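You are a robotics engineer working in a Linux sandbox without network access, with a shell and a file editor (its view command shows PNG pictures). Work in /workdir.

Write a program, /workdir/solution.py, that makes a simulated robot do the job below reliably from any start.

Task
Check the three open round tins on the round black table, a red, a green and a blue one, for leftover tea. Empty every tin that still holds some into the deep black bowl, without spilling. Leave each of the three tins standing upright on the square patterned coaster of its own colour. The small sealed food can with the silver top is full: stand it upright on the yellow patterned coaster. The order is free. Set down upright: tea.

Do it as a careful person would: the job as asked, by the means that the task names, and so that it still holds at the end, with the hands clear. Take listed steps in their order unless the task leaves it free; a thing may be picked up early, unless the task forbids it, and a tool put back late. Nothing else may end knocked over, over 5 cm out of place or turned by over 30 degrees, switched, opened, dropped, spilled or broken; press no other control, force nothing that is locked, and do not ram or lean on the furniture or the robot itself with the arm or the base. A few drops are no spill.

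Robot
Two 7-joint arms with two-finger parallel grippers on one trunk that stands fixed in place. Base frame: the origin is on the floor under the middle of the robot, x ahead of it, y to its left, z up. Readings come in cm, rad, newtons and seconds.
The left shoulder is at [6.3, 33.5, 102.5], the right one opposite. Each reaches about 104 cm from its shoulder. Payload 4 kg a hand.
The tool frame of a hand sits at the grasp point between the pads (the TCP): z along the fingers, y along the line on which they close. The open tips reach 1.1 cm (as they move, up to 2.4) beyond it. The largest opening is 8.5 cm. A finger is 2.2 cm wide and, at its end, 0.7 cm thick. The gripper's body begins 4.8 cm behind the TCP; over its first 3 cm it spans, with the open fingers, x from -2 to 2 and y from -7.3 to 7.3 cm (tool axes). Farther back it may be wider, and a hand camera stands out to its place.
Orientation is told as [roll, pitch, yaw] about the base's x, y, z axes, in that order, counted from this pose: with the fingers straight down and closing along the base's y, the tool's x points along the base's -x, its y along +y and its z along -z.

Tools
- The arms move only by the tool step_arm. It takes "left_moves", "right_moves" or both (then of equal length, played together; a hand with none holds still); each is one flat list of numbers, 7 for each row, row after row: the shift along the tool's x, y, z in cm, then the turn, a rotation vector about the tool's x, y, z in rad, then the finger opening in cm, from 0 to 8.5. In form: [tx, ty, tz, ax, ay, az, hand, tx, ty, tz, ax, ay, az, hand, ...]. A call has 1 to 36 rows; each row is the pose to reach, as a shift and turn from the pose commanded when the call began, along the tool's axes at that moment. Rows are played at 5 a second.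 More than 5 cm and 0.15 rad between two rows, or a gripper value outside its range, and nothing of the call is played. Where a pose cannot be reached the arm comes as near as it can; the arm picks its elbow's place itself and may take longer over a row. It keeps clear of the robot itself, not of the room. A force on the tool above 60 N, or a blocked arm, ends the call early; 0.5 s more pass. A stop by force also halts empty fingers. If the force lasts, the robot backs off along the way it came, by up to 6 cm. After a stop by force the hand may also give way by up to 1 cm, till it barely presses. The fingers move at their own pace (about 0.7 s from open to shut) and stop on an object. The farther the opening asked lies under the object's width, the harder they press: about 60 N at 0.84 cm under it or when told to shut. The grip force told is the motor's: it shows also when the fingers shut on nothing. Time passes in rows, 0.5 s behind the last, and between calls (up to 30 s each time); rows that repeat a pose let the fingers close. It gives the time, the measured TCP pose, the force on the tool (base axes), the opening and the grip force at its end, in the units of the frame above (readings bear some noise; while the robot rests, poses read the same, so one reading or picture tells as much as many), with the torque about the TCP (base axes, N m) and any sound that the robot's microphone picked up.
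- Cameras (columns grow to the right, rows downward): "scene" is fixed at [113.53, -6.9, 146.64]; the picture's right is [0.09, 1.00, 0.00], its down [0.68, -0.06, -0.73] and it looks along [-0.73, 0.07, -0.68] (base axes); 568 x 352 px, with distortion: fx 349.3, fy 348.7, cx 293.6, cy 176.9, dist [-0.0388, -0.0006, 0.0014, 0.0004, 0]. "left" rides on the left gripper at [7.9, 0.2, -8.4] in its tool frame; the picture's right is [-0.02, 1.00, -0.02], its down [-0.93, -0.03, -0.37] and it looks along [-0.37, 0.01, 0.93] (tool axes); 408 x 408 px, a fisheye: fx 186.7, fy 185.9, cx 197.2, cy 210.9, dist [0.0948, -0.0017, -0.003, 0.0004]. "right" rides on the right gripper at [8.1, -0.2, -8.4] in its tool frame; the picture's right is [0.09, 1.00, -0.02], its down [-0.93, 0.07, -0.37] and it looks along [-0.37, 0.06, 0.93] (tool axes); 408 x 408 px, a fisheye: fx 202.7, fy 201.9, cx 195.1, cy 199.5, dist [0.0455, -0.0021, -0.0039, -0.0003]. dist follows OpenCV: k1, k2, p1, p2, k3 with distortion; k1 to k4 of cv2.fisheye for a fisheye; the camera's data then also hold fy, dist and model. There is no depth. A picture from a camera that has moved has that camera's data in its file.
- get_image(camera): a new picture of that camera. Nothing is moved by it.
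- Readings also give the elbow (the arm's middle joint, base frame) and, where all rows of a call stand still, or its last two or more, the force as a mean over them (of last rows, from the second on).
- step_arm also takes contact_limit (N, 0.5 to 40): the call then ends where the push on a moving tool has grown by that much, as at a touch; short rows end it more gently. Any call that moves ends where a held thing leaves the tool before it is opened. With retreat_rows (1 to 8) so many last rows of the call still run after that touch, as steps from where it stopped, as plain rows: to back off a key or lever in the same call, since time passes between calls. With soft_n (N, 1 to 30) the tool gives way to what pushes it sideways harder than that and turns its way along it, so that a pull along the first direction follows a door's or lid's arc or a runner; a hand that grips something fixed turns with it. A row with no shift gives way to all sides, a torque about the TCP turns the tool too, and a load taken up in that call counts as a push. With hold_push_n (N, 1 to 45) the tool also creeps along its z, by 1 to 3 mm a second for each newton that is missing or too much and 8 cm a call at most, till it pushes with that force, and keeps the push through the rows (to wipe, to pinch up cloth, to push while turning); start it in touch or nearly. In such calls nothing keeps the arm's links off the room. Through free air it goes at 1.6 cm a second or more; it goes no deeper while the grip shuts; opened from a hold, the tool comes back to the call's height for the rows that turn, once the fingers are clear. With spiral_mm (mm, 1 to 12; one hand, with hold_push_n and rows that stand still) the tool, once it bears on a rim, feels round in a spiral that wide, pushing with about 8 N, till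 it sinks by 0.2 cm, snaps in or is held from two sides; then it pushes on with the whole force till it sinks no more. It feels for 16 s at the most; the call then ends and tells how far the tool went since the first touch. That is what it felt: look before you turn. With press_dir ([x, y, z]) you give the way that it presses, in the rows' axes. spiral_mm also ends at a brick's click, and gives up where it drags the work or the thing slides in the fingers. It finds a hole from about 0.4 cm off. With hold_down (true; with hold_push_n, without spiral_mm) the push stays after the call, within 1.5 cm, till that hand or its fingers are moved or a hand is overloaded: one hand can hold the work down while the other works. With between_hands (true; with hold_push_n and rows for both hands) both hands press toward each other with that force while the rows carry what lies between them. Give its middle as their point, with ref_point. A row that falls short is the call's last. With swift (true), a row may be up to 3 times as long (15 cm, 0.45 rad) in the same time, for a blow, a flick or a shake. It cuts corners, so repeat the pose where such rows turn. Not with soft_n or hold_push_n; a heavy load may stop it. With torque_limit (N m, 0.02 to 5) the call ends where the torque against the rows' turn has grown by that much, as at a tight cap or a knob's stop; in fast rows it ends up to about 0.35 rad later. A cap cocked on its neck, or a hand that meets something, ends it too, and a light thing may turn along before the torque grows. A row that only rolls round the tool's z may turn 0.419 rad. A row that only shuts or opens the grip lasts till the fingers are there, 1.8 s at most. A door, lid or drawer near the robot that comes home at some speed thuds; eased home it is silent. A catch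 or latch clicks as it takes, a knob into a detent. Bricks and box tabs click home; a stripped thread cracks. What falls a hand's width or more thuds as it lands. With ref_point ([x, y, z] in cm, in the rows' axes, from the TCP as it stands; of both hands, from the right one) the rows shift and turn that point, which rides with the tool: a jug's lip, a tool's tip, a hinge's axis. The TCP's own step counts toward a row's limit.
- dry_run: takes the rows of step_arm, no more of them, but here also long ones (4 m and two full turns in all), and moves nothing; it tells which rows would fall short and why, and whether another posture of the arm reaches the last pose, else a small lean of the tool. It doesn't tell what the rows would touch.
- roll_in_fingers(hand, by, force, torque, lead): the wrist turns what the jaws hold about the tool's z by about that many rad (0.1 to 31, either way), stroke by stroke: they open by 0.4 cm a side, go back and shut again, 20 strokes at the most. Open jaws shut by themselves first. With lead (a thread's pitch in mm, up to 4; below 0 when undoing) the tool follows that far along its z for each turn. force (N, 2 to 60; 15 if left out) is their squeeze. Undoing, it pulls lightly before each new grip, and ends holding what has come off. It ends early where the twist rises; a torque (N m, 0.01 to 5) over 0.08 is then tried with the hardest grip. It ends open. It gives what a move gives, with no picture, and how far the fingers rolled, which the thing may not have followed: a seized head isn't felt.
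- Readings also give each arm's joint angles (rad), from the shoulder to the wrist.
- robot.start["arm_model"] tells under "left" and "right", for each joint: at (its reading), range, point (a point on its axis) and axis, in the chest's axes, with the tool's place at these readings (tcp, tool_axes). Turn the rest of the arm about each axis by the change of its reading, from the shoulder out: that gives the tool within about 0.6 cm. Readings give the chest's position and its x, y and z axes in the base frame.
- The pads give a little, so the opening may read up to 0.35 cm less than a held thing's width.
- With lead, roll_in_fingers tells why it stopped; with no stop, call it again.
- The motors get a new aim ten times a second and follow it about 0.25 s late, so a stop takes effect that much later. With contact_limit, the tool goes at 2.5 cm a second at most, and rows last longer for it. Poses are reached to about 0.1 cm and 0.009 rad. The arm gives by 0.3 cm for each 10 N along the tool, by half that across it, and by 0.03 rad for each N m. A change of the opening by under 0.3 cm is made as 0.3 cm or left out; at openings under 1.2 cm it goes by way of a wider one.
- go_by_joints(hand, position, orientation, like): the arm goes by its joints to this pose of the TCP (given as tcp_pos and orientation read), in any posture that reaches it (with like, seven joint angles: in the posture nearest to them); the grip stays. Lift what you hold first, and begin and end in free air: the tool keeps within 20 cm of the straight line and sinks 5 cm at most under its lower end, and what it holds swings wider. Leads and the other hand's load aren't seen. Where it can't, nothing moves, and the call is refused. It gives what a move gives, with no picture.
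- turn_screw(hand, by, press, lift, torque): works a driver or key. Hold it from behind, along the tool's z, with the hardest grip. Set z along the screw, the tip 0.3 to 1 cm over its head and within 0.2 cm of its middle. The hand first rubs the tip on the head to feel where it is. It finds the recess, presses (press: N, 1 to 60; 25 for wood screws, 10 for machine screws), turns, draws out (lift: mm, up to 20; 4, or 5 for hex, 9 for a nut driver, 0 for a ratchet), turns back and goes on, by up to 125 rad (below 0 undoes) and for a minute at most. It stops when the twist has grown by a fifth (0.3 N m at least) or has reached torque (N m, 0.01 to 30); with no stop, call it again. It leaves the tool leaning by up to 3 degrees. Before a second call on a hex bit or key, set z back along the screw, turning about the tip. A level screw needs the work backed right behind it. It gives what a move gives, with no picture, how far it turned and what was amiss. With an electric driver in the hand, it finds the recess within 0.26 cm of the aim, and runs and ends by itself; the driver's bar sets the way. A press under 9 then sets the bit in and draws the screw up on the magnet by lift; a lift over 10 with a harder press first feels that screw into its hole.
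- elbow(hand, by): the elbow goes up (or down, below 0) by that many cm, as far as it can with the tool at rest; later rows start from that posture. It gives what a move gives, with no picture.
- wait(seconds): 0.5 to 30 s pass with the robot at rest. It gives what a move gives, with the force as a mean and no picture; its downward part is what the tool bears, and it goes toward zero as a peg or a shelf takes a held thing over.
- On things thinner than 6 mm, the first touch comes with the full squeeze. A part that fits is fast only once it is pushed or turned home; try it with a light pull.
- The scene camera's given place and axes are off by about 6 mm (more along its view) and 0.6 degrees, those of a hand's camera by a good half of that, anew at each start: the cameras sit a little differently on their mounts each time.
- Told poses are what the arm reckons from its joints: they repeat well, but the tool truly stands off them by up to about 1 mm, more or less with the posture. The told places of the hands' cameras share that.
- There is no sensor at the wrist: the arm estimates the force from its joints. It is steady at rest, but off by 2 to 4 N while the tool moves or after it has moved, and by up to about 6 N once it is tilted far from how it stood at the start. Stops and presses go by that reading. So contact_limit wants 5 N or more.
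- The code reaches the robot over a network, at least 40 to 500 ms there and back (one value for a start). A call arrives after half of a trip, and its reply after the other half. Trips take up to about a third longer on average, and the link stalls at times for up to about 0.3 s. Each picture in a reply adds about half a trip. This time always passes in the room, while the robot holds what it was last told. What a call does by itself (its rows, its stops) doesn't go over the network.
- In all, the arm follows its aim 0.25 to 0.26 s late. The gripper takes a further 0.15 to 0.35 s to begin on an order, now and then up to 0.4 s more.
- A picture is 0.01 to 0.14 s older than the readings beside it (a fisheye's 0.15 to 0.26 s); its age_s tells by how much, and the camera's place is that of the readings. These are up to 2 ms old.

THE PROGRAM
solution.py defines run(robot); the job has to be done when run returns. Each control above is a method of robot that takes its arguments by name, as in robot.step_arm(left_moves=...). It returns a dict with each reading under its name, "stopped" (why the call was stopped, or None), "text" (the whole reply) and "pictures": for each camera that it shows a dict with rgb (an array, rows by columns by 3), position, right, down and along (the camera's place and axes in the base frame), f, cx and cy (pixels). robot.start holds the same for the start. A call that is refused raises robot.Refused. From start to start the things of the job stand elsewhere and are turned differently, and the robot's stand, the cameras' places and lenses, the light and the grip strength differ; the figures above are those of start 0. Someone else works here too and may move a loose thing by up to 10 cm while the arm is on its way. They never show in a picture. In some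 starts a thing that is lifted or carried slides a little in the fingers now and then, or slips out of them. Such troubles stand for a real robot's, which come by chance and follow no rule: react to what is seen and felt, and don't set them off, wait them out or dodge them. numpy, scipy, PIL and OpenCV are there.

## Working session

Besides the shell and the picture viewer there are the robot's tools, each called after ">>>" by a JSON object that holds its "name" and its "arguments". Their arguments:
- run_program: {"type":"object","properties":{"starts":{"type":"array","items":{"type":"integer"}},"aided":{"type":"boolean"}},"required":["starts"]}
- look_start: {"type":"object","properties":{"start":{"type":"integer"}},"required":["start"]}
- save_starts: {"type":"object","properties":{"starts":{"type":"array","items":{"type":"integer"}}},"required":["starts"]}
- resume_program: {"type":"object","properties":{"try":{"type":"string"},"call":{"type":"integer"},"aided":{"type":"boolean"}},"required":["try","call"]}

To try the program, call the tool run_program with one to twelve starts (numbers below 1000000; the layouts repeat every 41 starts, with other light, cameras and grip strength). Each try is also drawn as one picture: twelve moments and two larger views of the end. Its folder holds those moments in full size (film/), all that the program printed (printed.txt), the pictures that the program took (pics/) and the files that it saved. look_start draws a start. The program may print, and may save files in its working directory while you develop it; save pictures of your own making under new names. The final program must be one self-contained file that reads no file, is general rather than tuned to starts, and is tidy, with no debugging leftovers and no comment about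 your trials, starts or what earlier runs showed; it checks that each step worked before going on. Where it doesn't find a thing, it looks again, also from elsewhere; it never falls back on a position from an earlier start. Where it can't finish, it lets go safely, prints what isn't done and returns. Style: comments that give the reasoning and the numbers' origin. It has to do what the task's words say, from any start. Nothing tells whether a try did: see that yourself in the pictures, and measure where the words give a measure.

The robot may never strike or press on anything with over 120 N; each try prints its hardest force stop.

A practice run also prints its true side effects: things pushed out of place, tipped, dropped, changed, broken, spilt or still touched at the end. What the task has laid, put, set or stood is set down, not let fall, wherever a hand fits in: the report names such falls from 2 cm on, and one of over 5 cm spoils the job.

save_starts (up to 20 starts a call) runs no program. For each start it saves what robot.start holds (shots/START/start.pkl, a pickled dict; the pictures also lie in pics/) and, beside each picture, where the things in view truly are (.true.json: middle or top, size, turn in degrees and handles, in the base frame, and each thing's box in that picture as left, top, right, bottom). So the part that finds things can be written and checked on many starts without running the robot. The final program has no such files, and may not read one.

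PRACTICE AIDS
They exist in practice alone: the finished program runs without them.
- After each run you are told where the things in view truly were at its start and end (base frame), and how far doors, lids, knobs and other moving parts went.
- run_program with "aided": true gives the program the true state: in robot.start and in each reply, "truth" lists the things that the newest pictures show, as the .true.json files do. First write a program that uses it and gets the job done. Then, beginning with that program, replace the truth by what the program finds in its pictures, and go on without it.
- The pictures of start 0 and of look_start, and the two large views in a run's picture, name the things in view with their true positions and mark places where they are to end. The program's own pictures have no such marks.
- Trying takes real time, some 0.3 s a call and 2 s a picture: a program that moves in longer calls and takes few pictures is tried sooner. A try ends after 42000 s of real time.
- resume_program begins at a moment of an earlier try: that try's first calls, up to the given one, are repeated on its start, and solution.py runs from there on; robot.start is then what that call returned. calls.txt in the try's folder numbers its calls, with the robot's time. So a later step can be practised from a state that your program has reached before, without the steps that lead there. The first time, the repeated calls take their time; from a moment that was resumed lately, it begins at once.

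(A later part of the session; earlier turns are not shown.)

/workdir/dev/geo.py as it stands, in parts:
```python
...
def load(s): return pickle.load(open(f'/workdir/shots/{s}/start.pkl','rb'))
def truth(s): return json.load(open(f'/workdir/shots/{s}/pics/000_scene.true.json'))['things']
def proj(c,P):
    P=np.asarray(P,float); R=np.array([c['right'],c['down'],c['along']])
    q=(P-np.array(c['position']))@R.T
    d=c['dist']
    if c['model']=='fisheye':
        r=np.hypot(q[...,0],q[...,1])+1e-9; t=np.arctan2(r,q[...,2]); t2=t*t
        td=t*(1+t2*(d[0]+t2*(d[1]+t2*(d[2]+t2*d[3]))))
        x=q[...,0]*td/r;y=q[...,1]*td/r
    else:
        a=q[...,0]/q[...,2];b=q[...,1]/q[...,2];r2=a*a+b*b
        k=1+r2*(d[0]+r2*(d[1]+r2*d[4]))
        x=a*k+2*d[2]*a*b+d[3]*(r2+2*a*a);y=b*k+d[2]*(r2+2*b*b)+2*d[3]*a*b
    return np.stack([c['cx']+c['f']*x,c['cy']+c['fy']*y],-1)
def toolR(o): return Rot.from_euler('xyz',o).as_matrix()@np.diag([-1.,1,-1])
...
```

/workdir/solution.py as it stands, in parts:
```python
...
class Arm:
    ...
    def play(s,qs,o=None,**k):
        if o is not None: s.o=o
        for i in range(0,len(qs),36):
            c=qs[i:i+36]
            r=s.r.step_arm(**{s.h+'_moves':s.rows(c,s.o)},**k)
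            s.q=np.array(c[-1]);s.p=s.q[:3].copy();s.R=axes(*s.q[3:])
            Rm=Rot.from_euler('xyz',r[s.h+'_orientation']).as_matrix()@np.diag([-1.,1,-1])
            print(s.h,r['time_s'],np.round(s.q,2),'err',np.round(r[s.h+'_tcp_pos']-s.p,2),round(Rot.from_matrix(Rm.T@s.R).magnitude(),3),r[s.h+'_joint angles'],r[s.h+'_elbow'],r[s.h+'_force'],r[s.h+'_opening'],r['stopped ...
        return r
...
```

View /workdir/view/m.png

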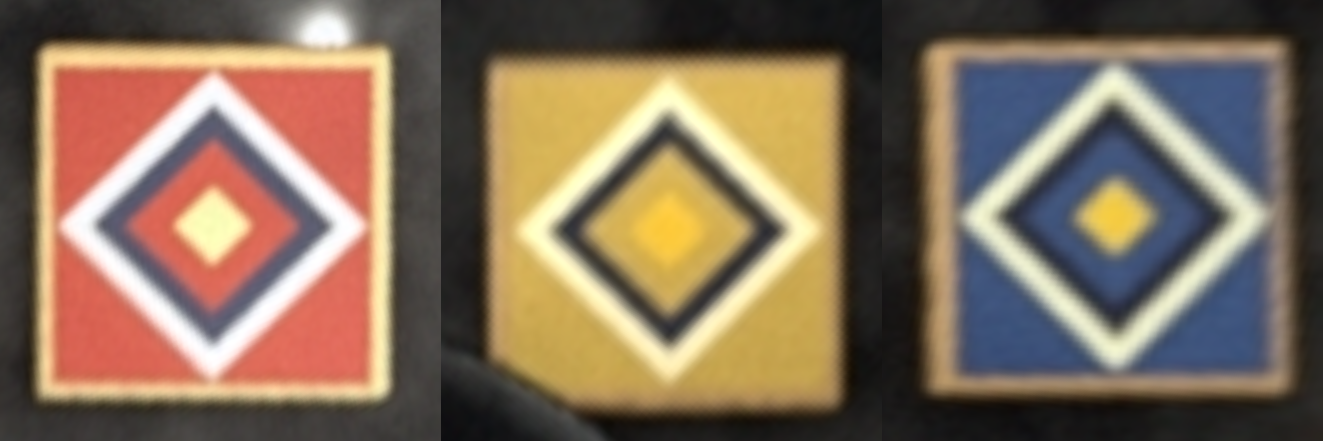

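```bash
cd /workdir; mkdir -p src; cat > src/a_head.py <<'E'
"""Empty the tea tins into the bowl, then stand the tins and the food can on their coasters.

Lengths are in cm, angles in rad, places in the base frame unless a name says otherwise.
"""
from dataclasses import dataclass

import cv2
import numpy as np
from scipy.ndimage import gaussian_filter1d
from scipy.optimize import least_squares
from scipy.spatial.transform import Rotation
from scipy.special import ndtr

DEG = np.pi / 180
UP = np.array([0.0, 0.0, 1.0])

TINS = ("red", "green", "blue")
COASTER_OF = {"red": "red", "green": "green", "blue": "blue", "can": "yellow"}

# Nominal (radius, height) of the round things. The fits allow for some percent more or less.
SIZE = {"red": (3.8, 10.0), "green": (3.8, 10.0), "blue": (3.8, 10.0),
        "can": (3.4, 8.2), "bowl": (9.5, 11.0)}
COASTER_HALF, COASTER_THICK = 4.4, 0.5
# Half diagonals of a coaster's nested diamonds: centre spot, inner field, dark band, cream band.
DIAMONDS = (1.03, 2.18, 3.0, 3.87)
# Hue of each paint in degrees, once the table top is balanced to grey.
HUE = {"red": 3.0, "yellow": 43.0, "green": 145.0, "blue": 218.0}


def unit(heading):
    """The level unit vector with this heading."""
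    return np.stack([np.cos(heading), np.sin(heading), np.zeros_like(heading)], -1)


def apart(a, b):
    """Distance between two places, seen from above."""
    return float(np.hypot(a[0] - b[0], a[1] - b[1]))


def circle(centre, radius, axis=UP, count=72):
    """Points on a circle in space."""
    u = np.cross(axis, [0.0, 1.0, 0.0] if abs(axis[1]) < 0.9 else UP)
    u /= np.linalg.norm(u)
    turn = np.linspace(0, 2 * np.pi, count, endpoint=False)[:, None]
    return centre + radius * (np.cos(turn) * u + np.sin(turn) * np.cross(axis, u))


def box_points(box, step):
    """A lattice of points that fills the box ((x0, x1), (y0, y1), (z0, z1))."""
    ticks = [np.linspace(lo, hi, int(abs(hi - lo) / step) + 2) for lo, hi in box]
    return np.stack(np.meshgrid(*ticks), -1).reshape(-1, 3)


E
cat > src/b_vision.py <<'E'
# ------------------------------------------------------------------------------- pictures

class View:
    """One picture of a hand camera, with the means to sample it at points in space."""

    def __init__(self, picture, mount_error, tcp, tool_axes, opening):
        self.picture = picture
        self.rgb = picture["rgb"].astype(np.float32)
        self.mount_error = mount_error          # shared with the calibration, which refines it
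        self.tcp, self.tool_axes = tcp, tool_axes
        self.told_axes = np.array([picture["right"], picture["down"], picture["along"]], float)
        self.free = self._free_pixels(opening)

    @property
    def eye(self):
        return np.array(self.picture["position"]) + self.mount_error[:3] @ self.told_axes

    def project(self, points):
        """Pixels of points in space, by OpenCV's fisheye model."""
        axes = Rotation.from_rotvec(self.mount_error[3:]).as_matrix() @ self.told_axes
        q = (points - self.eye) @ axes.T
        off_axis = np.hypot(q[..., 0], q[..., 1]) + 1e-9
        angle = np.minimum(np.arctan2(off_axis, q[..., 2]), 1.6)    # farther out is off the picture
        pic = self.picture
        bent = angle * np.polyval([*pic["dist"][::-1], 1.0], angle ** 2) / off_axis
        return np.stack([pic["cx"] + pic["f"] * bent * q[..., 0],
                         pic["cy"] + pic["fy"] * bent * q[..., 1]], -1)

    def _free_pixels(self, opening):
        """1 where the picture shows the room, 0 on the hand itself and outside the lens circle."""
        free = np.zeros(self.rgb.shape[:2], np.uint8)
        middle = (int(self.picture["cx"]), int(self.picture["cy"]))
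        cv2.circle(free, middle, int(0.52 * free.shape[0]), 1, -1)
        pad = opening / 2 - 0.1
        for side in ([1, 1, 1], [1, -1, 1]):
            finger = box_points(((-1.3, 1.3), (pad, pad + 1.3), (-3.0, 1.6)), 1.0)
            knuckle = box_points(((-2.0, 2.0), (pad + 0.2, 7.5), (-4.0, -2.4)), 1.0)
            root = box_points(((-2.0, 2.0), (0.0, 7.5), (-8.0, -7.0)), 1.0)
            palm = box_points(((-3.8, 3.8), (0.0, 4.0), (-8.5, -6.8)), 1.0)
            for part in (finger, np.vstack([knuckle, root]), palm):
                pixels = self.project(self.tcp + (part * side) @ self.tool_axes.T)
                cv2.fillConvexPoly(free, cv2.convexHull(pixels.astype(np.int32)), 0)
        return free

    def at_pixels(self, pixels):
        """Colours at a 2-D array of pixels, and which of them show the room."""
        where = pixels.astype(np.float32)
        return (cv2.remap(self.rgb, where, None, cv2.INTER_LINEAR, borderMode=cv2.BORDER_REPLICATE),
                cv2.remap(self.free, where, None, cv2.INTER_NEAREST) > 0)

    def at(self, points):
        """Colours at a 2-D array of points in space, and which of them are in sight."""
        return self.at_pixels(self.project(points))

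    def balance(self, grey_points):
        """Take the colour cast out, given points of which most lie on something grey."""
        rgb, seen = self.at(grey_points)
        if seen.sum() > 50:
            rgb = rgb[seen] + 1.0
            self.rgb /= np.median(rgb / rgb.mean(1, keepdims=True), 0)


def level_grid(centre, half, step, z):
    """A square of points on a level plane; sampling a view there gives a plan of that plane."""
    ticks = np.arange(-half, half + step / 2, step)
    x, y = np.meshgrid(centre[0] + ticks, centre[1] + ticks)
    return np.stack([x, y, np.full_like(x, z)], -1)


def peaks(score, least, spacing, most):
    """Indices of the highest separate peaks of a 2-D score."""
    score = score.astype(np.float32)
    found = []
    while len(found) < most and score.max() > least:
        row, col = np.unravel_index(score.argmax(), score.shape)
        found.append((row, col))
        cv2.circle(score, (int(col), int(row)), int(spacing), -1.0, -1)
    return found


def paint_strength(rgb, colour):
    """How much of this paint's hue a colour has: its chroma along that hue less that across it."""
    a = rgb[..., 0] - (rgb[..., 1] + rgb[..., 2]) / 2
    b = (rgb[..., 1] - rgb[..., 2]) * np.sqrt(3) / 2
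    c, s = np.cos(HUE[colour] * DEG), np.sin(HUE[colour] * DEG)
    return a * c + b * s - np.abs(b * c - a * s)


def paint_share(rgb, colour):
    """Paint strength against brightness; the 15 grey levels keep grain in the dark from counting."""
    return paint_strength(rgb, colour) / (rgb.max(-1) + 15.0)


# ------------------------------------------------------------------------------- coasters

def diamond_layers(dx, dy, turn, scale=1.0, blur=0.25):
    """How much of each point is field, centre spot, dark band and cream band."""
    u = dx * np.cos(turn) + dy * np.sin(turn)
    v = dy * np.cos(turn) - dx * np.sin(turn)
    across, along = np.abs(u + v), np.abs(u - v)
    soft = blur * np.sqrt(2)
    spot, inner, dark, cream = (ndtr((scale * r - across) / soft) * ndtr((scale * r - along) / soft)
                                for r in DIAMONDS)
    return np.stack([1 - cream + inner - spot, spot, dark - inner, cream - dark], -1)


def coaster_candidates(view, centre, half, z):
    """(match, place, turn) wherever the plane at z shows a cream diamond round a dark one."""
    step = 0.25
    grid = level_grid(centre, half, step, z)
    rgb, seen = view.at(grid)
    pale = rgb.min(-1) * seen                   # only cream is bright in all three channels
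    patch = level_grid((0, 0), 4.0, step, 0)
    turns = np.arange(0, 90, 6) * DEG
    matches = []
    for turn in turns:
        layers = diamond_layers(patch[..., 0], patch[..., 1], turn, blur=0.15)
        weight = layers[..., 2] + layers[..., 3]
        weight /= weight.sum()
        shape = layers[..., 3] - (weight * layers[..., 3]).sum()
        shape /= np.sqrt((weight * shape ** 2).sum())
        variance = cv2.filter2D(pale ** 2, -1, weight) - cv2.filter2D(pale, -1, weight) ** 2
        matches.append(cv2.filter2D(pale, -1, weight * shape) / np.sqrt(np.abs(variance) + 25))
    matches = np.array(matches)
    best = matches.max(0)
    return [(best[i], grid[i], turns[matches[:, i[0], i[1]].argmax()])
            for i in peaks(best, 0.55, 6 / step, 6)]


def find_coasters(view, centre, half, z):
    """{colour: middle} of the coasters whose pattern is in full view on the plane at z."""
    found = {}
    for _, place, turn in coaster_candidates(view, centre, half, z):
        offsets = level_grid((0, 0), 3.6, 0.15, 0) @ Rotation.from_euler("z", turn).as_matrix().T
        rgb, seen = view.at(place + offsets)
        if seen.mean() < 0.9:
            continue
        rgb, offsets = rgb[seen].astype(float), offsets[seen]

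        def paint_in(p):
            layers = diamond_layers(offsets[:, 0] - p[0], offsets[:, 1] - p[1], *p[2:])
            paints = np.linalg.lstsq(layers, rgb, rcond=None)[0]
            return (layers @ paints - rgb).ravel(), paints

        fit = least_squares(lambda p: paint_in(p)[0], [0, 0, turn, 1, 0.25], max_nfev=12, xtol=1e-3,
                            bounds=([-1, -1, turn - 0.3, 0.85, 0.05], [1, 1, turn + 0.3, 1.15, 0.6]))
        misfit, paints = paint_in(fit.x)
        explained = 1 - (misfit ** 2).mean() / rgb.var(0).mean()
        colour = max(HUE, key=lambda c: paint_share(paints[0], c))
        # A partly hidden pattern fits badly, and its middle would be off.
        if explained > 0.85 and paint_share(paints[0], colour) > 0.1:
            found.setdefault(colour, place + [fit.x[0], fit.x[1], 0])
    return found


# ------------------------------------------------------------------------------- round things

def ring_scores(views, grid, step, radii):
    """For each radius, how well edges follow a level circle round each point of the grid (-1..1).

    Only the edges' direction counts, not their contrast, so that the black bowl on the black
    table scores like the bright can. Doubled angles make both flanks of a thin rim add up.
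    """
    cos2, sin2, cover = 0.0, 0.0, 0.0
    for view in views:
        rgb, seen = view.at(grid)
        smooth = cv2.GaussianBlur(np.sqrt(rgb + 4), (0, 0), 0.8)    # the root evens out the grain
        gy, gx = np.gradient(smooth, axis=(0, 1))
        xx, yy, xy = (gx * gx).sum(-1), (gy * gy).sum(-1), (gx * gy).sum(-1)
        weight = seen / (xx + yy + 0.02)
        cos2, sin2 = cos2 + (xx - yy) * weight, sin2 + 2 * xy * weight
        cover = cover + seen.astype(np.float32)
    scores = []
    for radius in radii:
        patch = level_grid((0, 0), step * (int(radius / step) + 4), step, 0)
        angle = np.arctan2(patch[..., 1], patch[..., 0])
        ring = np.exp(-0.5 * ((np.linalg.norm(patch, axis=-1) - radius) / step) ** 2)
        ring /= ring.sum()
        along = (cv2.filter2D(cos2, -1, ring * np.cos(2 * angle), borderType=cv2.BORDER_CONSTANT)
                 + cv2.filter2D(sin2, -1, ring * np.sin(2 * angle), borderType=cv2.BORDER_CONSTANT))
        in_sight = cv2.filter2D(cover, -1, ring, borderType=cv2.BORDER_CONSTANT)
        scores.append(along / np.maximum(in_sight, 0.7 * len(views)))
    return np.array(scores)


def edge_points(view, name, ring, reach):
    """The rim's strongest edge within reach pixels of each point of a ring: pixels, normals, valid."""
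    pixels = view.project(ring)
    tangent = np.roll(pixels, -1, 0) - np.roll(pixels, 1, 0)
    tangent /= np.linalg.norm(tangent, axis=1, keepdims=True) + 1e-9
    normal = tangent[:, ::-1] * [1, -1]
    shifts = np.arange(-reach - 3, reach + 3.1, 0.25)
    lines = pixels[:, None] + shifts[:, None] * normal[:, None]
    rgb = np.mean([view.at_pixels(lines + k * tangent[:, None])[0] for k in (-1, 0, 1)], 0)
    seen = view.at_pixels(lines)[1]
    # A tin's rim is told by its paint, the others by any change in the light.
    signal = paint_strength(rgb, name)[..., None].clip(0) if name in TINS else np.sqrt(rgb + 4)
    slope = np.linalg.norm(gaussian_filter1d(signal, 2.5, axis=1, order=1), axis=-1)
    slope = gaussian_filter1d(slope, 5.0, axis=1)       # merges the two flanks of a thin rim
    best = (slope * (np.abs(shifts) <= reach)).argmax(1)
    rows = np.arange(len(ring))
    return lines[rows, best], normal, seen[rows, best] & seen[:, len(shifts) // 2]


def fit_ring(views, name, ring_of, start, spread):
    """Fit the parameters of ring_of to a rim in the views, keeping within about spread of start.

    Gives the parameters and the share of the rim in sight that has its edge on the fitted ring.
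    """
    start = np.array(start, float)
    p = start
    for reach in (6, 4, 4):
        edges = [edge_points(view, name, ring_of(p), reach) for view in views]

        def misses(p):
            ring = ring_of(p)
            return np.concatenate([((view.project(ring) - pixels) * normal).sum(1)[valid]
                                   for view, (pixels, normal, valid) in zip(views, edges)])

        p = least_squares(lambda p: np.r_[misses(p), np.repeat((p - start) / spread / 4, 16)], p,
                          loss="cauchy", f_scale=0.8, x_scale=spread, max_nfev=20).x
    near = np.abs(misses(p)) < 1.2
    return p, near.sum() / max(len(near), 30)


def looks_like(views, name, top):
    """How well the colours round a rim with this middle suit the named thing (0..1)."""
    radius, height = SIZE[name]
    votes = []
    for view in views:
        lid, lid_seen = view.at(np.array([circle(top, radius * k) for k in (0.3, 0.55, 0.8)]))
        if lid_seen.mean() < 0.5:
            continue
        lid = lid[lid_seen]
        plain = np.ptp(lid, axis=-1) < 0.3 * lid.max(-1) + 4
        if name == "can":
            votes.append((plain & (lid.min(-1) > 60)).mean())
        elif name == "bowl":
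            votes.append((lid.max(-1) < 90).mean())
        else:
            rim, seen = view.at(np.array([circle(top, radius + k) for k in (-0.2, -0.05, 0.1, 0.25)]))
            shares = {c: paint_share(rim, c).max(0) for c in TINS}
            own = (shares[name] > 0.06) & (shares[name] >= np.max(list(shares.values()), 0))
            hollow = (paint_share(lid, name) < 0.25).mean()
            votes.append((own & seen[1]).sum() / max(seen[1].sum(), 1) * min(1.0, 2 * hollow))
    return float(np.mean(votes)) if votes else 0.0


def find_upright(views, name, centre, half, table_z):
    """The middle of the top of the named thing, standing within half of centre; or None."""
    radius, height = SIZE[name]
    step, rim = (0.3, radius - 0.3) if name == "bowl" else (0.2, radius - 0.05)
    grid = level_grid(centre, half + radius + 1, step, table_z + height + 0.2)
    score = ring_scores(views, grid, step, [rim * k for k in (0.96, 1.0, 1.04)]).max(0)
    score[np.linalg.norm(grid[..., :2] - centre[:2], axis=-1) > half] = 0
    ranked = [(score[i] * looks_like(views, name, grid[i]), i) for i in peaks(score, 0.15, 2 / step, 8)]
    if not ranked:
        return None
    merit, i = max(ranked)
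    p, support = fit_ring(views, name, lambda p: circle(p[:3], p[3]), [*grid[i], rim],
                          np.array([1.0, 1.0, 0.3, 0.02 * radius]))
    return p, merit, score[i], support, sorted(m for m, _ in ranked)[-2:][0]


def find_table(views, centre, z):
    """(middle, radius) of the round table top at height z, whose middle is near centre."""
    step, radii = 0.5, np.arange(24.0, 35.0, 0.5)
    grid = level_grid(centre, 50, step, z)
    scores = ring_scores(views, grid, step, radii)
    scores[:, np.linalg.norm(grid[..., :2] - centre[:2], axis=-1) > 22] = 0
    k, row, col = np.unravel_index(scores.argmax(), scores.shape)
    return grid[row, col], radii[k], scores.max()


E
cat > dev/t1.py <<'E'
import sys,time; sys.path.insert(0,'/workdir/dev')
from geo import *
exec(open('/workdir/src/a_head.py').read()+open('/workdir/src/b_vision.py').read())
np.set_printoptions(precision=2,suppress=True,linewidth=200)
NM=['red','bowl','c_red','green','c_green','blue','c_blue','can','c_yellow']
for s in range(0,20,2):
    d=load(s);T=dict(zip(NM,truth(s)));z=T['bowl']['foot_top_z'][0]
    vs=[View(d['pictures'][h],np.zeros(6),np.array(d[h+'_tcp_pos']),toolR(d[h+'_orientation']),8.5) for h in('left','right')]
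    t0=time.time();C=np.array(T['bowl']['centre'])
    for v in vs: v.balance(level_grid(C,18,1,z))
    o=f'{s} z{z} '
    o+=str([ (zz,round(float(sum(c[0] for v in vs for c in coaster_candidates(v,(55,0),40,zz)[:2])),2)) for zz in (64,68,72,76,80)])
    print(o,find_table(vs,C,z))
    print('   ',[{c:(p-T['c_'+c]['centre'])[:2].round(1).tolist() for c,p in find_coasters(v,C,32,z+.5).items()} for v in vs])
    o='    '
    for n in SIZE:
        r=find_upright(vs,n,C,28,z)
        o+=f"{n} {r[0][:2]-T[n]['centre'][:2]} {np.array(r[1:])} " if r else n+' None '
    print(o,round(time.time()-t0,1))
E
python3 dev/t1.py
```

```text
0 z72.6 [(64, 0.63), (68, 2.92), (72, 3.66), (76, 3.22), (80, 0.0)] (array([54.6, -2.1, 72.6]), np.float64(28.0), np.float32(0.7062611))
    [{'red': [-0.4, 0.6], 'green': [-0.5, 0.7], 'blue': [-0.5, 0.7], 'yellow': [-0.4, 0.6]}, {'yellow': [-0.7, 0.2], 'green': [-1.1, 0.1]}]
    red [-0.42  0.31] [0.41 0.55 0.64 0.23] green [-0.81  0.41] [0.29 0.67 0.72 0.09] blue [-0.4   0.43] [0.61 0.64 0.74 0.12] can [-0.46  0.44] [0.78 0.78 0.77 0.4 ] bowl [-0.4   0.67] [0.59 0.61 0.57 0.35]  3.4
2 z72.8 [(64, 0.57), (68, 2.71), (72, 3.54), (76, 3.48), (80, 0.0)] (array([60.6,  1.5, 72.8]), np.float64(28.0), np.float32(0.6802762))
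    [{'blue': [-0.1, -0.5], 'yellow': [-0.2, -0.4]}, {'blue': [-0.5, -0.4]}]
    red [ 0.16 -0.22] [0.64 0.66 0.57 0.2 ] green [-0.49 -0.41] [0.33 0.6  0.74 0.04] blue [-0.1  -0.42] [0.68 0.69 0.81 0.15] can [-0.23 -0.47] [0.79 0.79 0.84 0.36] bowl [-0.34 -0.32] [0.72 0.72 0.68 0.34]  3.3
4 z71.6 [(64, 2.78), (68, 3.32), (72, 3.57), (76, 2.74), (80, 0.0)] (array([57. ,  4. , 71.6]), np.float64(27.5), np.float32(0.7061625))
    [{'blue': [0.2, -0.1], 'yellow': [-0.3, -0.2]}, {'blue': [-0.7, 0.0], 'red': [-0.8, -0.1]}]
    red [-0.45  0.11] [0.55 0.55 0.81 0.42] green [-0.81  0.31] [0.26 0.61 0.64 0.  ] blue [-0.19  0.02] [0.62 0.67 0.63 0.04] can [ 0.15 -0.17] [0.76 0.76 0.58 0.29] bowl [-0.55  0.07] [0.62 0.63 0.55 0.38]  3.4
6 z71.7 [(64, 2.56), (68, 3.12), (72, 3.71), (76, 2.22), (80, 0.0)] (array([55.9, -0.7, 71.7]), np.float64(27.5), np.float32(0.7182589))
    [{'blue': [-0.4, -0.5], 'yellow': [-0.1, -0.5], 'red': [-0.2, -0.4]}, {'red': [-0.1, 0.1], 'yellow': [0.1, 0.3]}]
    red [-0.2   0.05] [0.74 0.77 0.89 0.47] green [-0.43  0.47] [0.3  0.69 0.78 0.08] blue [-0.17 -0.29] [0.56 0.59 0.69 0.03] can [-0.17 -0.27] [0.78 0.78 0.72 0.35] bowl [-0.2   0.14] [0.68 0.71 0.6  0.38]  3.3
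8 z73.1 [(64, 0.65), (68, 2.83), (72, 3.51), (76, 3.34), (80, 0.0)] (array([56. , -0.6, 73.1]), np.float64(28.0), np.float32(0.66600156))
    [{'blue': [-0.2, -0.1], 'green': [-0.1, -0.2], 'yellow': [-0.2, -0.1]}, {'blue': [-0.0, -0.1], 'red': [-0.3, -0.1]}]
    red [ 0.17 -0.17] [0.69 0.76 0.7  0.31] green [-0.27  0.09] [0.37 0.72 0.79 0.  ] blue [-0.03  0.12] [0.63 0.65 0.76 0.16] can [-0.05 -0.06] [0.83 0.83 0.85 0.22] bowl [-0.32  0.15] [0.64 0.65 0.59 0.38]  3.3
10 z73.1 [(64, 1.25), (68, 2.78), (72, 3.53), (76, 3.42), (80, 0.55)] (array([ 47. , -10.3,  73.1]), np.float64(28.0), np.float32(0.6442661))
    [{'green': [-0.2, 0.2], 'red': [-0.2, -0.0], 'blue': [-0.4, -0.1]}, {'blue': [-0.6, -0.3], 'green': [-0.5, -0.3], 'yellow': [-0.6, -0.3]}]
    red [-0.13 -0.32] [0.62 0.71 0.63 0.29] green [-0.31 -0.08] [0.44 0.74 0.65 0.  ] blue [-0.31  0.12] [0.67 0.68 0.73 0.16] can [-0.18  0.14] [0.74 0.74 0.78 0.34] bowl [-0.19  0.16] [0.65 0.67 0.66 0.34]  3.3
12 z72.0 [(64, 2.58), (68, 3.27), (72, 3.59), (76, 2.94), (80, 0.0)] (array([56.2, -3.6, 72. ]), np.float64(28.0), np.float32(0.64111775))
    [{'green': [0.3, 0.4], 'yellow': [0.4, 0.6], 'blue': [0.6, 0.6]}, {'green': [-0.3, -0.2], 'red': [-0.4, -0.5]}]
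    red [1.07 0.1 ] [0.43 0.54 0.52 0.28] green [-0.24  0.09] [0.27 0.58 0.52 0.05] blue [0.14 0.24] [0.64 0.67 0.65 0.06] can [0.16 0.33] [0.74 0.74 0.68 0.4 ] bowl [0.15 0.28] [0.62 0.64 0.6  0.36]  3.3
14 z72.5 [(64, 1.27), (68, 2.88), (72, 3.67), (76, 2.99), (80, 0.0)] (array([59.4, -1.8, 72.5]), np.float64(27.5), np.float32(0.7681927))
    [{'red': [-0.0, -0.5], 'blue': [-0.4, -0.8]}, {'red': [-0.5, -0.3], 'yellow': [-0.7, -0.2]}]
    red [-0.16 -0.09] [0.72 0.76 0.79 0.46] green [-0.79 -0.11] [0.32 0.69 0.72 0.  ] blue [-0.47 -0.41] [0.62 0.67 0.76 0.03] can [-0.4  -0.41] [0.77 0.77 0.75 0.28] bowl [-0.78 -0.26] [0.69 0.72 0.72 0.37]  3.3
16 z72.8 [(64, 1.15), (68, 2.83), (72, 3.65), (76, 3.23), (80, 0.0)] (array([46.2, 10.1, 72.8]), np.float64(28.0), np.float32(0.61827135))
    [{'blue': [-0.3, -0.1], 'yellow': [-0.2, -0.1]}, {'blue': [-0.3, -0.7], 'red': [-0.6, -0.5]}]
    red [ 0.9  -0.68] [0.67 0.71 0.65 0.23] green [-0.18 -0.48] [0.38 0.7  0.76 0.06] blue [-0.12  0.09] [0.62 0.64 0.77 0.06] can [-0.32 -0.29] [0.73 0.73 0.92 0.28] bowl [-0.17 -0.26] [0.69 0.71 0.58 0.48]  3.3
18 z71.3 [(64, 2.76), (68, 3.19), (72, 3.42), (76, 1.5), (80, 0.0)] (array([62.8, -4.6, 71.3]), np.float64(27.5), np.float32(0.72697103))
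    [{'yellow': [-0.8, -0.2], 'red': [-0.7, -0.4]}, {'yellow': [-0.5, -0.4]}]
    red [-0.39 -0.31] [0.51 0.59 0.82 0.24] green [-1.02 -0.01] [0.31 0.66 0.72 0.  ] blue [-0.43 -0.32] [0.67 0.68 0.84 0.09] can [-0.43 -0.42] [0.82 0.82 0.91 0.39] bowl [-0.95 -0.07] [0.71 0.71 0.65 0.29]  3.3
```

```bash
cd /workdir; python3 - <<'E'
import sys; sys.path.insert(0,'dev')
from geo import *
for h in ('left','right'):
    J=np.array([load(s)[h+'_joint angles'] for s in range(20)]);print(J.min(0),J.max(0))
s=open('src/b_vision.py').read()
s=s.replace("    return p, merit, score[i], support, sorted(m for m, _ in ranked)[-2:][0]\n","    return p[:3] if merit > 0.15 and support > 0.4 else None\n").replace("radii[k], scores.max()","radii[k]")
open('src/b_vision.py','w').write(s)
E
cat > src/c_arm.py <<'E'
# ------------------------------------------------------------------------------- the arms
#
# A pose is [x, y, z, heading, lean]. The line on which the fingers close is always level; the
# fingers lean from straight down toward the heading, and the camera rides on that side.

class Trouble(Exception):
    """A step did not work out."""


def tool_axes(pose):
    """The tool's x, y and z axes as columns, for one pose or an array of them."""
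    ahead, lean = unit(pose[..., 3]), pose[..., 4, None]
    x = ahead * np.cos(lean) + UP * np.sin(lean)
    z = ahead * np.sin(lean) - UP * np.cos(lean)
    return np.stack([x, np.cross(z, x), z], -1)


def at_height(pose, z):
    return np.r_[pose[:2], z, pose[3:]]


def hand_outline():
    """Points of the open hand in the tool frame: by its data sheet and from side views of it."""
    half = [((-1.1, 1.1), (4.2, 5.2), (-2.4, 1.5)),         # finger
            ((-1.4, 1.4), (4.2, 6.8), (-4.8, -2.4)),        # knuckle
            ((-2.0, 2.0), (0.0, 7.3), (-8.3, -4.8)),        # linkage
            ((-3.8, 3.8), (0.0, 3.8), (-20.0, -8.3)),       # body
            ((-5.6, -3.8), (0.0, 1.6), (-11.5, -7.7)),      # box at the back
            ((6.8, 10.2), (0.0, 1.6), (-11.5, -8.2)),       # camera
            ((3.8, 7.6), (0.0, 4.7), (-16.5, -12.8))]       # housing behind the camera
    points = np.vstack([box_points(box, 1.6) for box in half])
    return np.vstack([points, points * [1, -1, 1]])


HAND = hand_outline()
CAMERA_IN_TOOL = np.array([8.0, 0.0, -8.4])
OPEN = 8.5
MOST_ROWS = 36


class Arm:
    """One arm: keeps track of its commanded pose and turns poses into rows of step_arm."""

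    def __init__(self, robot, name):
        self.robot, self.name = robot, name
        self.inward = 1.0 if name == "right" else -1.0      # sign of headings toward the other arm
        self.reading = robot.start
        model = robot.start["arm_model"][name]
        joints = np.array(model["point"])
        self.shoulder = joints[1] + robot.start["chest position"]
        self.upper_arm = np.linalg.norm(joints[3] - joints[1])
        self.forearm = np.linalg.norm(joints[5] - joints[3])
        self.hand_length = np.linalg.norm(model["tcp"] - joints[5])
        # High over its own side, where neither the other arm nor the view of the table meets it.
        self.parking = np.r_[self.shoulder + [34, 5 * self.inward, 43], 12 * DEG * self.inward, 50 * DEG]
        self.mount_error = np.zeros(6)
        self.opening = OPEN
        self.pose = None
        self._take_measured_pose()

    def read(self, what):
        return np.array(self.reading[f"{self.name}_{what}"], float)

    def _measured_axes(self):
        return Rotation.from_euler("xyz", self.read("orientation")).as_matrix() @ np.diag([-1.0, 1, -1])

    def _take_measured_pose(self):
        tcp, self.axes = self.read("tcp_pos"), self._measured_axes()
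        heading = np.arctan2(self.axes[0, 1], -self.axes[1, 1])
        lean = np.arctan2(self.axes[2, 0], -self.axes[2, 2])
        # The last joint turns half a turn either way from where the camera faces away from the shoulder.
        outward = np.arctan2(*(tcp - self.shoulder)[1::-1])
        self.pose = np.r_[tcp, outward + (heading - outward + np.pi) % (2 * np.pi) - np.pi, lean]

    def strain(self, poses):
        """How awkward poses are with the elbow up: 0 is easy, and 1 is close to a joint's end."""
        axes = tool_axes(poses)
        fingers = axes[..., 2]
        wrist = poses[..., :3] - self.hand_length * fingers - self.shoulder
        span = np.linalg.norm(wrist, axis=-1)
        out = unit(np.arctan2(wrist[..., 1], wrist[..., 0]))
        fold = (self.forearm ** 2 + span ** 2 - self.upper_arm ** 2) / (2 * self.forearm * span)
        slope = (np.arcsin(wrist[..., 2] / span) - np.arccos(fold.clip(-1, 1)))[..., None]
        forearm = out * np.cos(slope) + UP * np.sin(slope)
        under = out * np.sin(slope) - UP * np.cos(slope)
        swing = np.arctan2((np.cross(UP, out) * fingers).sum(-1), (under * fingers).sum(-1))
        bend = np.arccos((forearm * fingers).sum(-1).clip(-1, 1))
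        roll = np.arctan2((forearm * axes[..., 1]).sum(-1), (forearm * axes[..., 0]).sum(-1))
        full = self.upper_arm + self.forearm
        # (value, where it starts to be awkward, where it ends); a straight wrist is singular.
        limits = [(span, full - 8, full - 1.5), (span, 36, 27), (bend, 1.7, 2.0), (bend, 0.4, -0.1),
                  (np.abs(swing), 1.3, 2.6), (np.abs(roll), 2.0, 2.8)]
        return np.max([((value - easy) / (end - easy)).clip(0) for value, easy, end in limits], 0)

    def _rows(self, poses):
        shifts = (poses[:, :3] - self.pose[:3]) @ self.axes
        turns = Rotation.from_matrix(self.axes.T @ tool_axes(poses)).as_rotvec()
        rows = np.c_[shifts, turns, np.full(len(poses), self.opening)]
        return {f"{self.name}_moves": rows.ravel().tolist()}

    def can_follow(self, poses):
        """Whether the robot itself finds every one of these poses in reach."""
        some = np.linspace(len(poses) - 1, 0, min(len(poses), MOST_ROWS)).astype(int)[::-1]
        return "fall short" not in self.robot.dry_run(**self._rows(poses[some]))["text"]

    def play(self, poses, **options):
        """Go through the poses, one to a row. Gives why the arm stopped early, or None."""
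        for first in range(0, len(poses), MOST_ROWS):
            part = poses[first:first + MOST_ROWS]
            self.reading = self.robot.step_arm(**self._rows(part), **options)
            self.pose, self.axes = part[-1].copy(), tool_axes(part[-1])
            miss = np.linalg.norm(self.read("tcp_pos") - self.pose[:3])
            twist = Rotation.from_matrix(self.axes.T @ self._measured_axes()).magnitude()
            if self.reading["stopped"] or miss > 0.4 or twist > 0.03:
                self._take_measured_pose()
            if self.reading["stopped"] or miss > 1.5 or twist > 0.1:
                return self.reading["stopped"] or "the arm fell short"
        return None

    def line_to(self, goal, pace):
        """Rows to the goal that ease in and out, at up to pace cm (and 0.14 rad) a row."""
        change = goal - self.pose
        rows = max(np.linalg.norm(change[:3]) / pace, np.linalg.norm(change[3:]) / 0.14)
        steps = np.convolve(np.ones(int(rows) + 1), np.ones(4))
        return self.pose + np.outer(np.cumsum(steps) / steps.sum(), change)

    def follow(self, poses):
        """Go through free air; any stop is trouble."""
        if not self.can_follow(poses):
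            raise Trouble(f"the {self.name} arm can't reach {np.round(poses[-1, :3])}")
        stopped = self.play(poses)
        if stopped:
            raise Trouble(stopped)

    def move(self, goal, pace=4.5):
        if np.abs(goal - self.pose).max() > 0.01:
            self.follow(self.line_to(goal, pace))

    def set_opening(self, opening):
        self.opening = opening
        self.reading = self.robot.step_arm(**{f"{self.name}_moves": [0, 0, 0, 0, 0, 0, opening] * 2})

    def look(self):
        # A picture is up to 0.26 s old, so the arm has to have been at rest for that long.
        self.reading = self.robot.wait(seconds=0.5)
        return self.view(self.robot.get_image(camera=self.name))

    def view(self, reply):
        return View(reply["pictures"][self.name], self.mount_error,
                    self.read("tcp_pos"), self._measured_axes(), float(self.read("opening")))

    def vantage(self, target, z, heading, lean):
        """A pose at height z with the camera over the target, or as near as is easy to reach."""
        pose = np.r_[0, 0, z, heading, lean]
        pose[:2] = target[:2] - (tool_axes(pose) @ CAMERA_IN_TOOL)[:2]
        moves = np.array(sorted(range(-40, 41), key=abs))
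        poses = pose + np.outer(moves, np.r_[unit(self.bearing(pose)), 0, 0])
        return poses[np.maximum(self.strain(poses), 0.7).argmin()]

    def bearing(self, place):
        return np.arctan2(place[1] - self.shoulder[1], place[0] - self.shoulder[0])


E
cat > src/d_table.py <<'E'
# ------------------------------------------------------------------------------- the table

class Table:
    """What is known of the table and of the things on it."""

    def __init__(self, views, ahead):
        """A first idea from the views: the table is as high as makes the coasters their true size."""
        def best_matches(z):
            return [c for view in views for c in coaster_candidates(view, ahead, 42, z)[:2]]

        self.z, matches = max(((z, best_matches(z)) for z in np.arange(60.0, 86.0, 2.5)),
                              key=lambda pair: sum(c[0] for c in pair[1]))
        if not matches:
            raise Trouble("no coaster in sight")
        self.middle, self.radius = find_table(views, np.mean([c[1] for c in matches], 0), self.z)
        self.coasters = {}      # colour: middle of its upper face
        self.tops = {}          # name: middle of the thing's top

    def balanced(self, view):
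        view.balance(level_grid(self.middle, 0.7 * self.radius, 1.0, self.z))
        return view

    def see_coasters(self, view):
        found = find_coasters(view, self.middle, self.radius + 3, self.z + COASTER_THICK)
        self.coasters.update(found)
        return found

    def calibrate(self, arms, views):
        """Find how the cameras truly sit on the hands, and the table's height.

        The told mounts are off by 3 mm or more, and a tin leaves only 4.5 mm to each finger. The
        right mounts are those with which all views agree on where the coasters' middles are.
        """
        sightings = [(view, list(HUE).index(colour), view.project(place))
                     for view in views for colour, place in self.see_coasters(view).items()]
        spread = np.tile([0.4, 0.4, 0.4, 0.007, 0.007, 0.007], len(arms))   # as the cameras are specified

        def misses(p):
            for arm, error in zip(arms, p[9:].reshape(-1, 6)):
                arm.mount_error[:] = error
            places = np.c_[p[1:9].reshape(4, 2), np.full(4, p[0] + COASTER_THICK)]
            pixels = [view.project(places[k]) - pixel for view, k, pixel in sightings]
            return np.r_[np.ravel(pixels) / 0.4, p[9:] / spread]    # 0.4 px is the arm's own 1 mm

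        start = np.r_[self.z, np.ravel([self.coasters.get(c, self.middle)[:2] for c in HUE]), 0 * spread]
        p = least_squares(misses, start, loss="soft_l1", x_scale="jac").x
        p = least_squares(misses, p, loss="cauchy", f_scale=3.0, x_scale="jac").x
        self.res = misses(p)
        self.z = p[0]
        for k, colour in enumerate(HUE):
            if colour in self.coasters:
                self.coasters[colour] = np.r_[p[1 + 2 * k:3 + 2 * k], self.z + COASTER_THICK]
        self.middle, self.radius = find_table(views, self.middle, self.z)

    def clearance(self, points, ignore):
        """Least distance from each set of points to the things, taken as solid cylinders."""
        # Furniture may stand beside the table on the left, up to a worktop's height above it.
        gaps = [np.hypot((self.middle[1] + self.radius + 2.5 - points[..., 1]).clip(0),
                         (points[..., 2] - self.z - 20).clip(0))]
        for name, top in self.tops.items():
            if name != ignore:
                beside = np.linalg.norm(points[..., :2] - top[:2], axis=-1) - SIZE[name][0]
                gaps.append(np.hypot(beside.clip(0), (points[..., 2] - top[2]).clip(0)))
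        return np.min(gaps, 0).min(-1)


# ------------------------------------------------------------------------------- planning

GRIP_DEPTH = 2.6        # TCP under the rim: the pads bear fully, and the rim stays clear of the palm
POUR_TILT = 110 * DEG   # a straight wall drains just past level


def in_space(poses, points):
    """Points given in the tool frame, for each of the poses."""
    return poses[..., None, :3] + points @ np.swapaxes(tool_axes(poses), -1, -2)


@dataclass
class Hold:
    """How a thing sits in the hand."""
    name: str
    top: np.ndarray     # middle of its top, in the tool frame
    lean: float         # the hand's lean at which it is upright

    @classmethod
    def planned(cls, name, lean):
        return cls(name, GRIP_DEPTH * np.array([np.sin(lean), 0, -np.cos(lean)]), lean)

    @property
    def axis(self):
        return np.array([np.sin(self.lean), 0, -np.cos(self.lean)])

    def outline(self):
        radius, height = SIZE[self.name]
        return np.vstack([circle(self.top - depth * self.axis, radius, self.axis, 16)
                          for depth in np.linspace(0, height, 8)])

    def pose_for(self, top, heading):
        """The hand's pose that has the thing upright with its top here."""
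        pose = np.r_[0, 0, 0, heading, self.lean]
        pose[:3] = top - tool_axes(pose) @ self.top
        return pose


def stance_costs(table, arm, hold, top):
    """Poses from all round for holding a thing that stands with its top here, and their costs."""
    poses = np.array([hold.pose_for(top, arm.bearing(top) + turn) for turn in np.arange(-110, 111, 10) * DEG])
    room = table.clearance(in_space(poses, HAND), hold.name)
    tight = ((3.0 - room) / 2.3).clip(0)        # 3 cm of room is plenty, 0.7 cm the least
    # The elbow swings out the way the wrist does, and on the left there may be a wall.
    wrist_y = poses[:, 1] - arm.hand_length * tool_axes(poses)[:, 1, 2]
    wide = ((wrist_y - table.middle[1] - table.radius + 4) / 10).clip(0)
    return poses, penalty(tight) + penalty(arm.strain(poses)) + penalty(wide)


def penalty(share):
    """Cost of using up this share of a margin: mild below 1, prohibitive beyond."""
    return share ** 2 + 10.0 * (share > 1)


def carry_costs(table, arm, starts, ends):
    """Cost of carrying from each of the start poses to each of the end poses."""
    way = np.linspace(starts[:, None], ends[None], 7)
    way[..., 2] = table.z + 22
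    return penalty(arm.strain(way).max(0)) + 0.02 * np.abs(way[-1] - way[0])[..., 3]


def pour_path(table, arm, hold, tilts):
    """Poses that tip the held tin toward the camera's side, its lip over the bowl's middle.

    Tipped that way the hand stays above the tea. The heading swings round meanwhile, so that
    the wrist ends on the robot's side of the bowl, where it is in reach.
    """
    bowl = table.tops["bowl"]
    lip = hold.top + SIZE[hold.name][0] * np.array([np.cos(hold.lean), 0, np.sin(hold.lean)])
    first = arm.bearing(bowl) + arm.inward * 45 * DEG
    headings = np.interp(tilts, [0, 45 * DEG], [first, arm.inward * 150 * DEG])
    poses = np.c_[np.zeros((len(tilts), 3)), headings, hold.lean - tilts]
    # The stream carries on a little, so the lip stays short of the middle.
    poses[:, :3] = bowl - 1.5 * unit(headings) - tool_axes(poses) @ lip
    # As low as keeps tin and hand 2 cm over the bowl's rim and over all else.
    points = in_space(poses, np.vstack([HAND, hold.outline()]))
    lifts = [np.where(np.linalg.norm(points[..., :2] - top[:2], axis=-1) < SIZE[name][0] + 1.5,
                      top[2] + 2.0 - points[..., 2], 0).max(-1)
             for name, top in table.tops.items() if name != hold.name]
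    poses[:, 2] += np.max(lifts, 0)
    return poses


def plan_grasp(table, arms, name, goal_top, pour):
    """(cost, arm, pose) of the best grasp for taking a thing to its goal, by way of the bowl or not."""
    plans = []
    for arm in arms:
        for lean in np.arange(20 if pour else 5, 41, 5) * DEG:
            hold = Hold.planned(name, lean)
            picks, costs = stance_costs(table, arm, hold, table.tops[name])
            puts, put_costs = stance_costs(table, arm, hold, goal_top)
            if pour:
                path = pour_path(table, arm, hold, np.linspace(0, POUR_TILT, 12))
                costs += carry_costs(table, arm, picks, path[:1])[:, 0] + penalty(arm.strain(path).max())
                costs += (carry_costs(table, arm, path[:1], puts)[0] + put_costs).min()
            else:
                costs += (carry_costs(table, arm, picks, puts) + put_costs).min(1)
            # With more lean the camera sees into the tin, and the lip gets lower over the bowl.
            costs += (0.3 if pour else 0.05) * ((lean - 35 * DEG) / (15 * DEG)) ** 2
            plans.append((costs.min(), arm, picks[costs.argmin()]))
    return min(plans, key=lambda plan: plan[0])


E
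cat > dev/t2.py <<'E'
import sys,time,types; sys.path.insert(0,'/workdir/dev')
from geo import *
exec(''.join(open(f'/workdir/src/{n}.py').read() for n in('a_head','b_vision','c_arm','d_table')))
np.set_printoptions(precision=2,suppress=True,linewidth=200)
NM=['red','bowl','c_red','green','c_green','blue','c_blue','can','c_yellow']
for s in range(0,20):
    d=load(s);T=dict(zip(NM,truth(s)));z=T['bowl']['foot_top_z'][0]
    rb=types.SimpleNamespace(start=d);arms=[Arm(rb,h) for h in('left','right')]
    tb=Table.__new__(Table);tb.z=z;tb.radius=28
    tb.middle=(np.array(T['red']['centre'])+T['green']['centre'])/2+[0,15,0]
    tb.tops={n:np.r_[T[n]['centre'][:2],T[n]['foot_top_z'][1]] for n in SIZE}
    o=f'{s:2d} ';t0=time.time()
    for n in ('can','blue','green','red'):
        g=np.r_[T['c_'+COASTER_OF[n]]['centre'][:2],z+.5+SIZE[n][1]]
        c,a,p=plan_grasp(tb,arms,n,g,n in('red','green'))
        o+=f'| {n} {c:5.2f} {a.name[0]} h{p[3]/DEG:4.0f} l{p[4]/DEG:3.0f} '
        tb.tops[n]=g
    print(o,round(time.time()-t0,1))
E
python3 dev/t2.py
```

```text
[-0.906 -0.031 -1.515  1.203  0.     1.515  2.443] [0.593 0.288 0.007 1.44  0.29  1.794 2.847]
[-0.576  0.033 -1.389  1.244 -0.033  1.445 -2.3  ] [0.744 0.412 0.394 1.473 0.405 1.812 2.611]
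 0 | can  0.05 l h   9 l 20 | blue  0.17 r h  -9 l 35 | green  0.14 l h -21 l 35 | red  0.13 l h -43 l 30  0.7
 1 | can  0.09 l h  19 l 15 | blue  0.23 l h  18 l 25 | green  0.34 r h  77 l 25 | red  0.24 r h  73 l 25  0.7
 2 | can  0.24 l h -81 l 20 | blue  0.04 r h  19 l 25 | green  1.41 l h -15 l 35 | red  1.05 l h -38 l 25  0.6
 3 | can  0.07 r h -11 l 20 | blue  0.01 r h  -2 l 30 | green  0.48 l h -70 l 20 | red  0.27 l h-101 l 30  0.6
 4 | can  0.17 r h  -4 l 35 | blue  0.15 l h -52 l 10 | green  0.15 l h   5 l 30 | red  0.10 r h  81 l 30  0.6
 5 | can  0.17 l h  28 l 10 | blue  0.12 l h -51 l 15 | green  0.10 l h -72 l 30 | red  0.12 l h -54 l 30  0.7
 6 | can  0.06 r h  -7 l 20 | blue  0.15 l h -59 l 10 | green  0.10 l h -19 l 30 | red  0.01 r h  77 l 35  0.7
 7 | can  0.06 r h   2 l 20 | blue  0.05 l h  24 l 20 | green  0.14 l h  -4 l 30 | red  0.17 r h  74 l 30  0.6
 8 | can  0.10 l h  19 l 15 | blue  0.15 l h-100 l 10 | green  0.10 l h -68 l 30 | red  0.02 r h  88 l 35  0.6
 9 | can  0.11 l h  24 l 15 | blue  0.03 l h  24 l 25 | green  0.63 l h -74 l 25 | red  1.15 r h  78 l 30  0.6
10 | can  0.05 r h   5 l 20 | blue  0.03 r h  11 l 30 | green  0.11 l h  -1 l 30 | red  0.16 r h  69 l 25  0.6
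11 | can  0.02 l h  12 l 25 | blue  0.48 l h  10 l 30 | green  0.66 r h  65 l 30 | red  0.99 r h  72 l 35  0.6
12 | can  0.07 l h  10 l 20 | blue  0.07 r h   9 l 30 | green  0.13 l h   9 l 30 | red  0.02 r h  74 l 35  0.6
13 | can  0.18 l h   9 l 20 | blue  0.07 r h  -2 l 30 | green  0.18 l h   8 l 35 | red  0.14 l h -34 l 30  0.6
14 | can  0.06 r h -13 l 30 | blue  0.15 l h -50 l 15 | green  0.40 l h -76 l 25 | red  0.10 l h -18 l 35  0.5
15 | can  0.11 l h -81 l 15 | blue  0.03 r h  47 l 25 | green  0.31 l h -13 l 25 | red  0.20 r h  75 l 25  0.6
16 | can  0.57 l h-147 l 10 | blue  0.05 r h  15 l 25 | green  0.17 l h -77 l 30 | red  0.05 r h  92 l 35  0.6
17 | can  1.93 l h  31 l 15 | blue  0.13 l h  79 l 15 | green  0.89 l h -82 l 35 | red  0.28 l h -35 l 25  0.6
18 | can  0.04 l h  13 l 25 | blue  0.10 r h   5 l 30 | green  1.51 l h -16 l 30 | red  1.19 r h  73 l 35  0.6
19 | can  0.05 l h  24 l 20 | blue  0.07 l h  22 l 25 | green  0.23 l h  16 l 30 | red  0.52 r h  77 l 30  0.6
```

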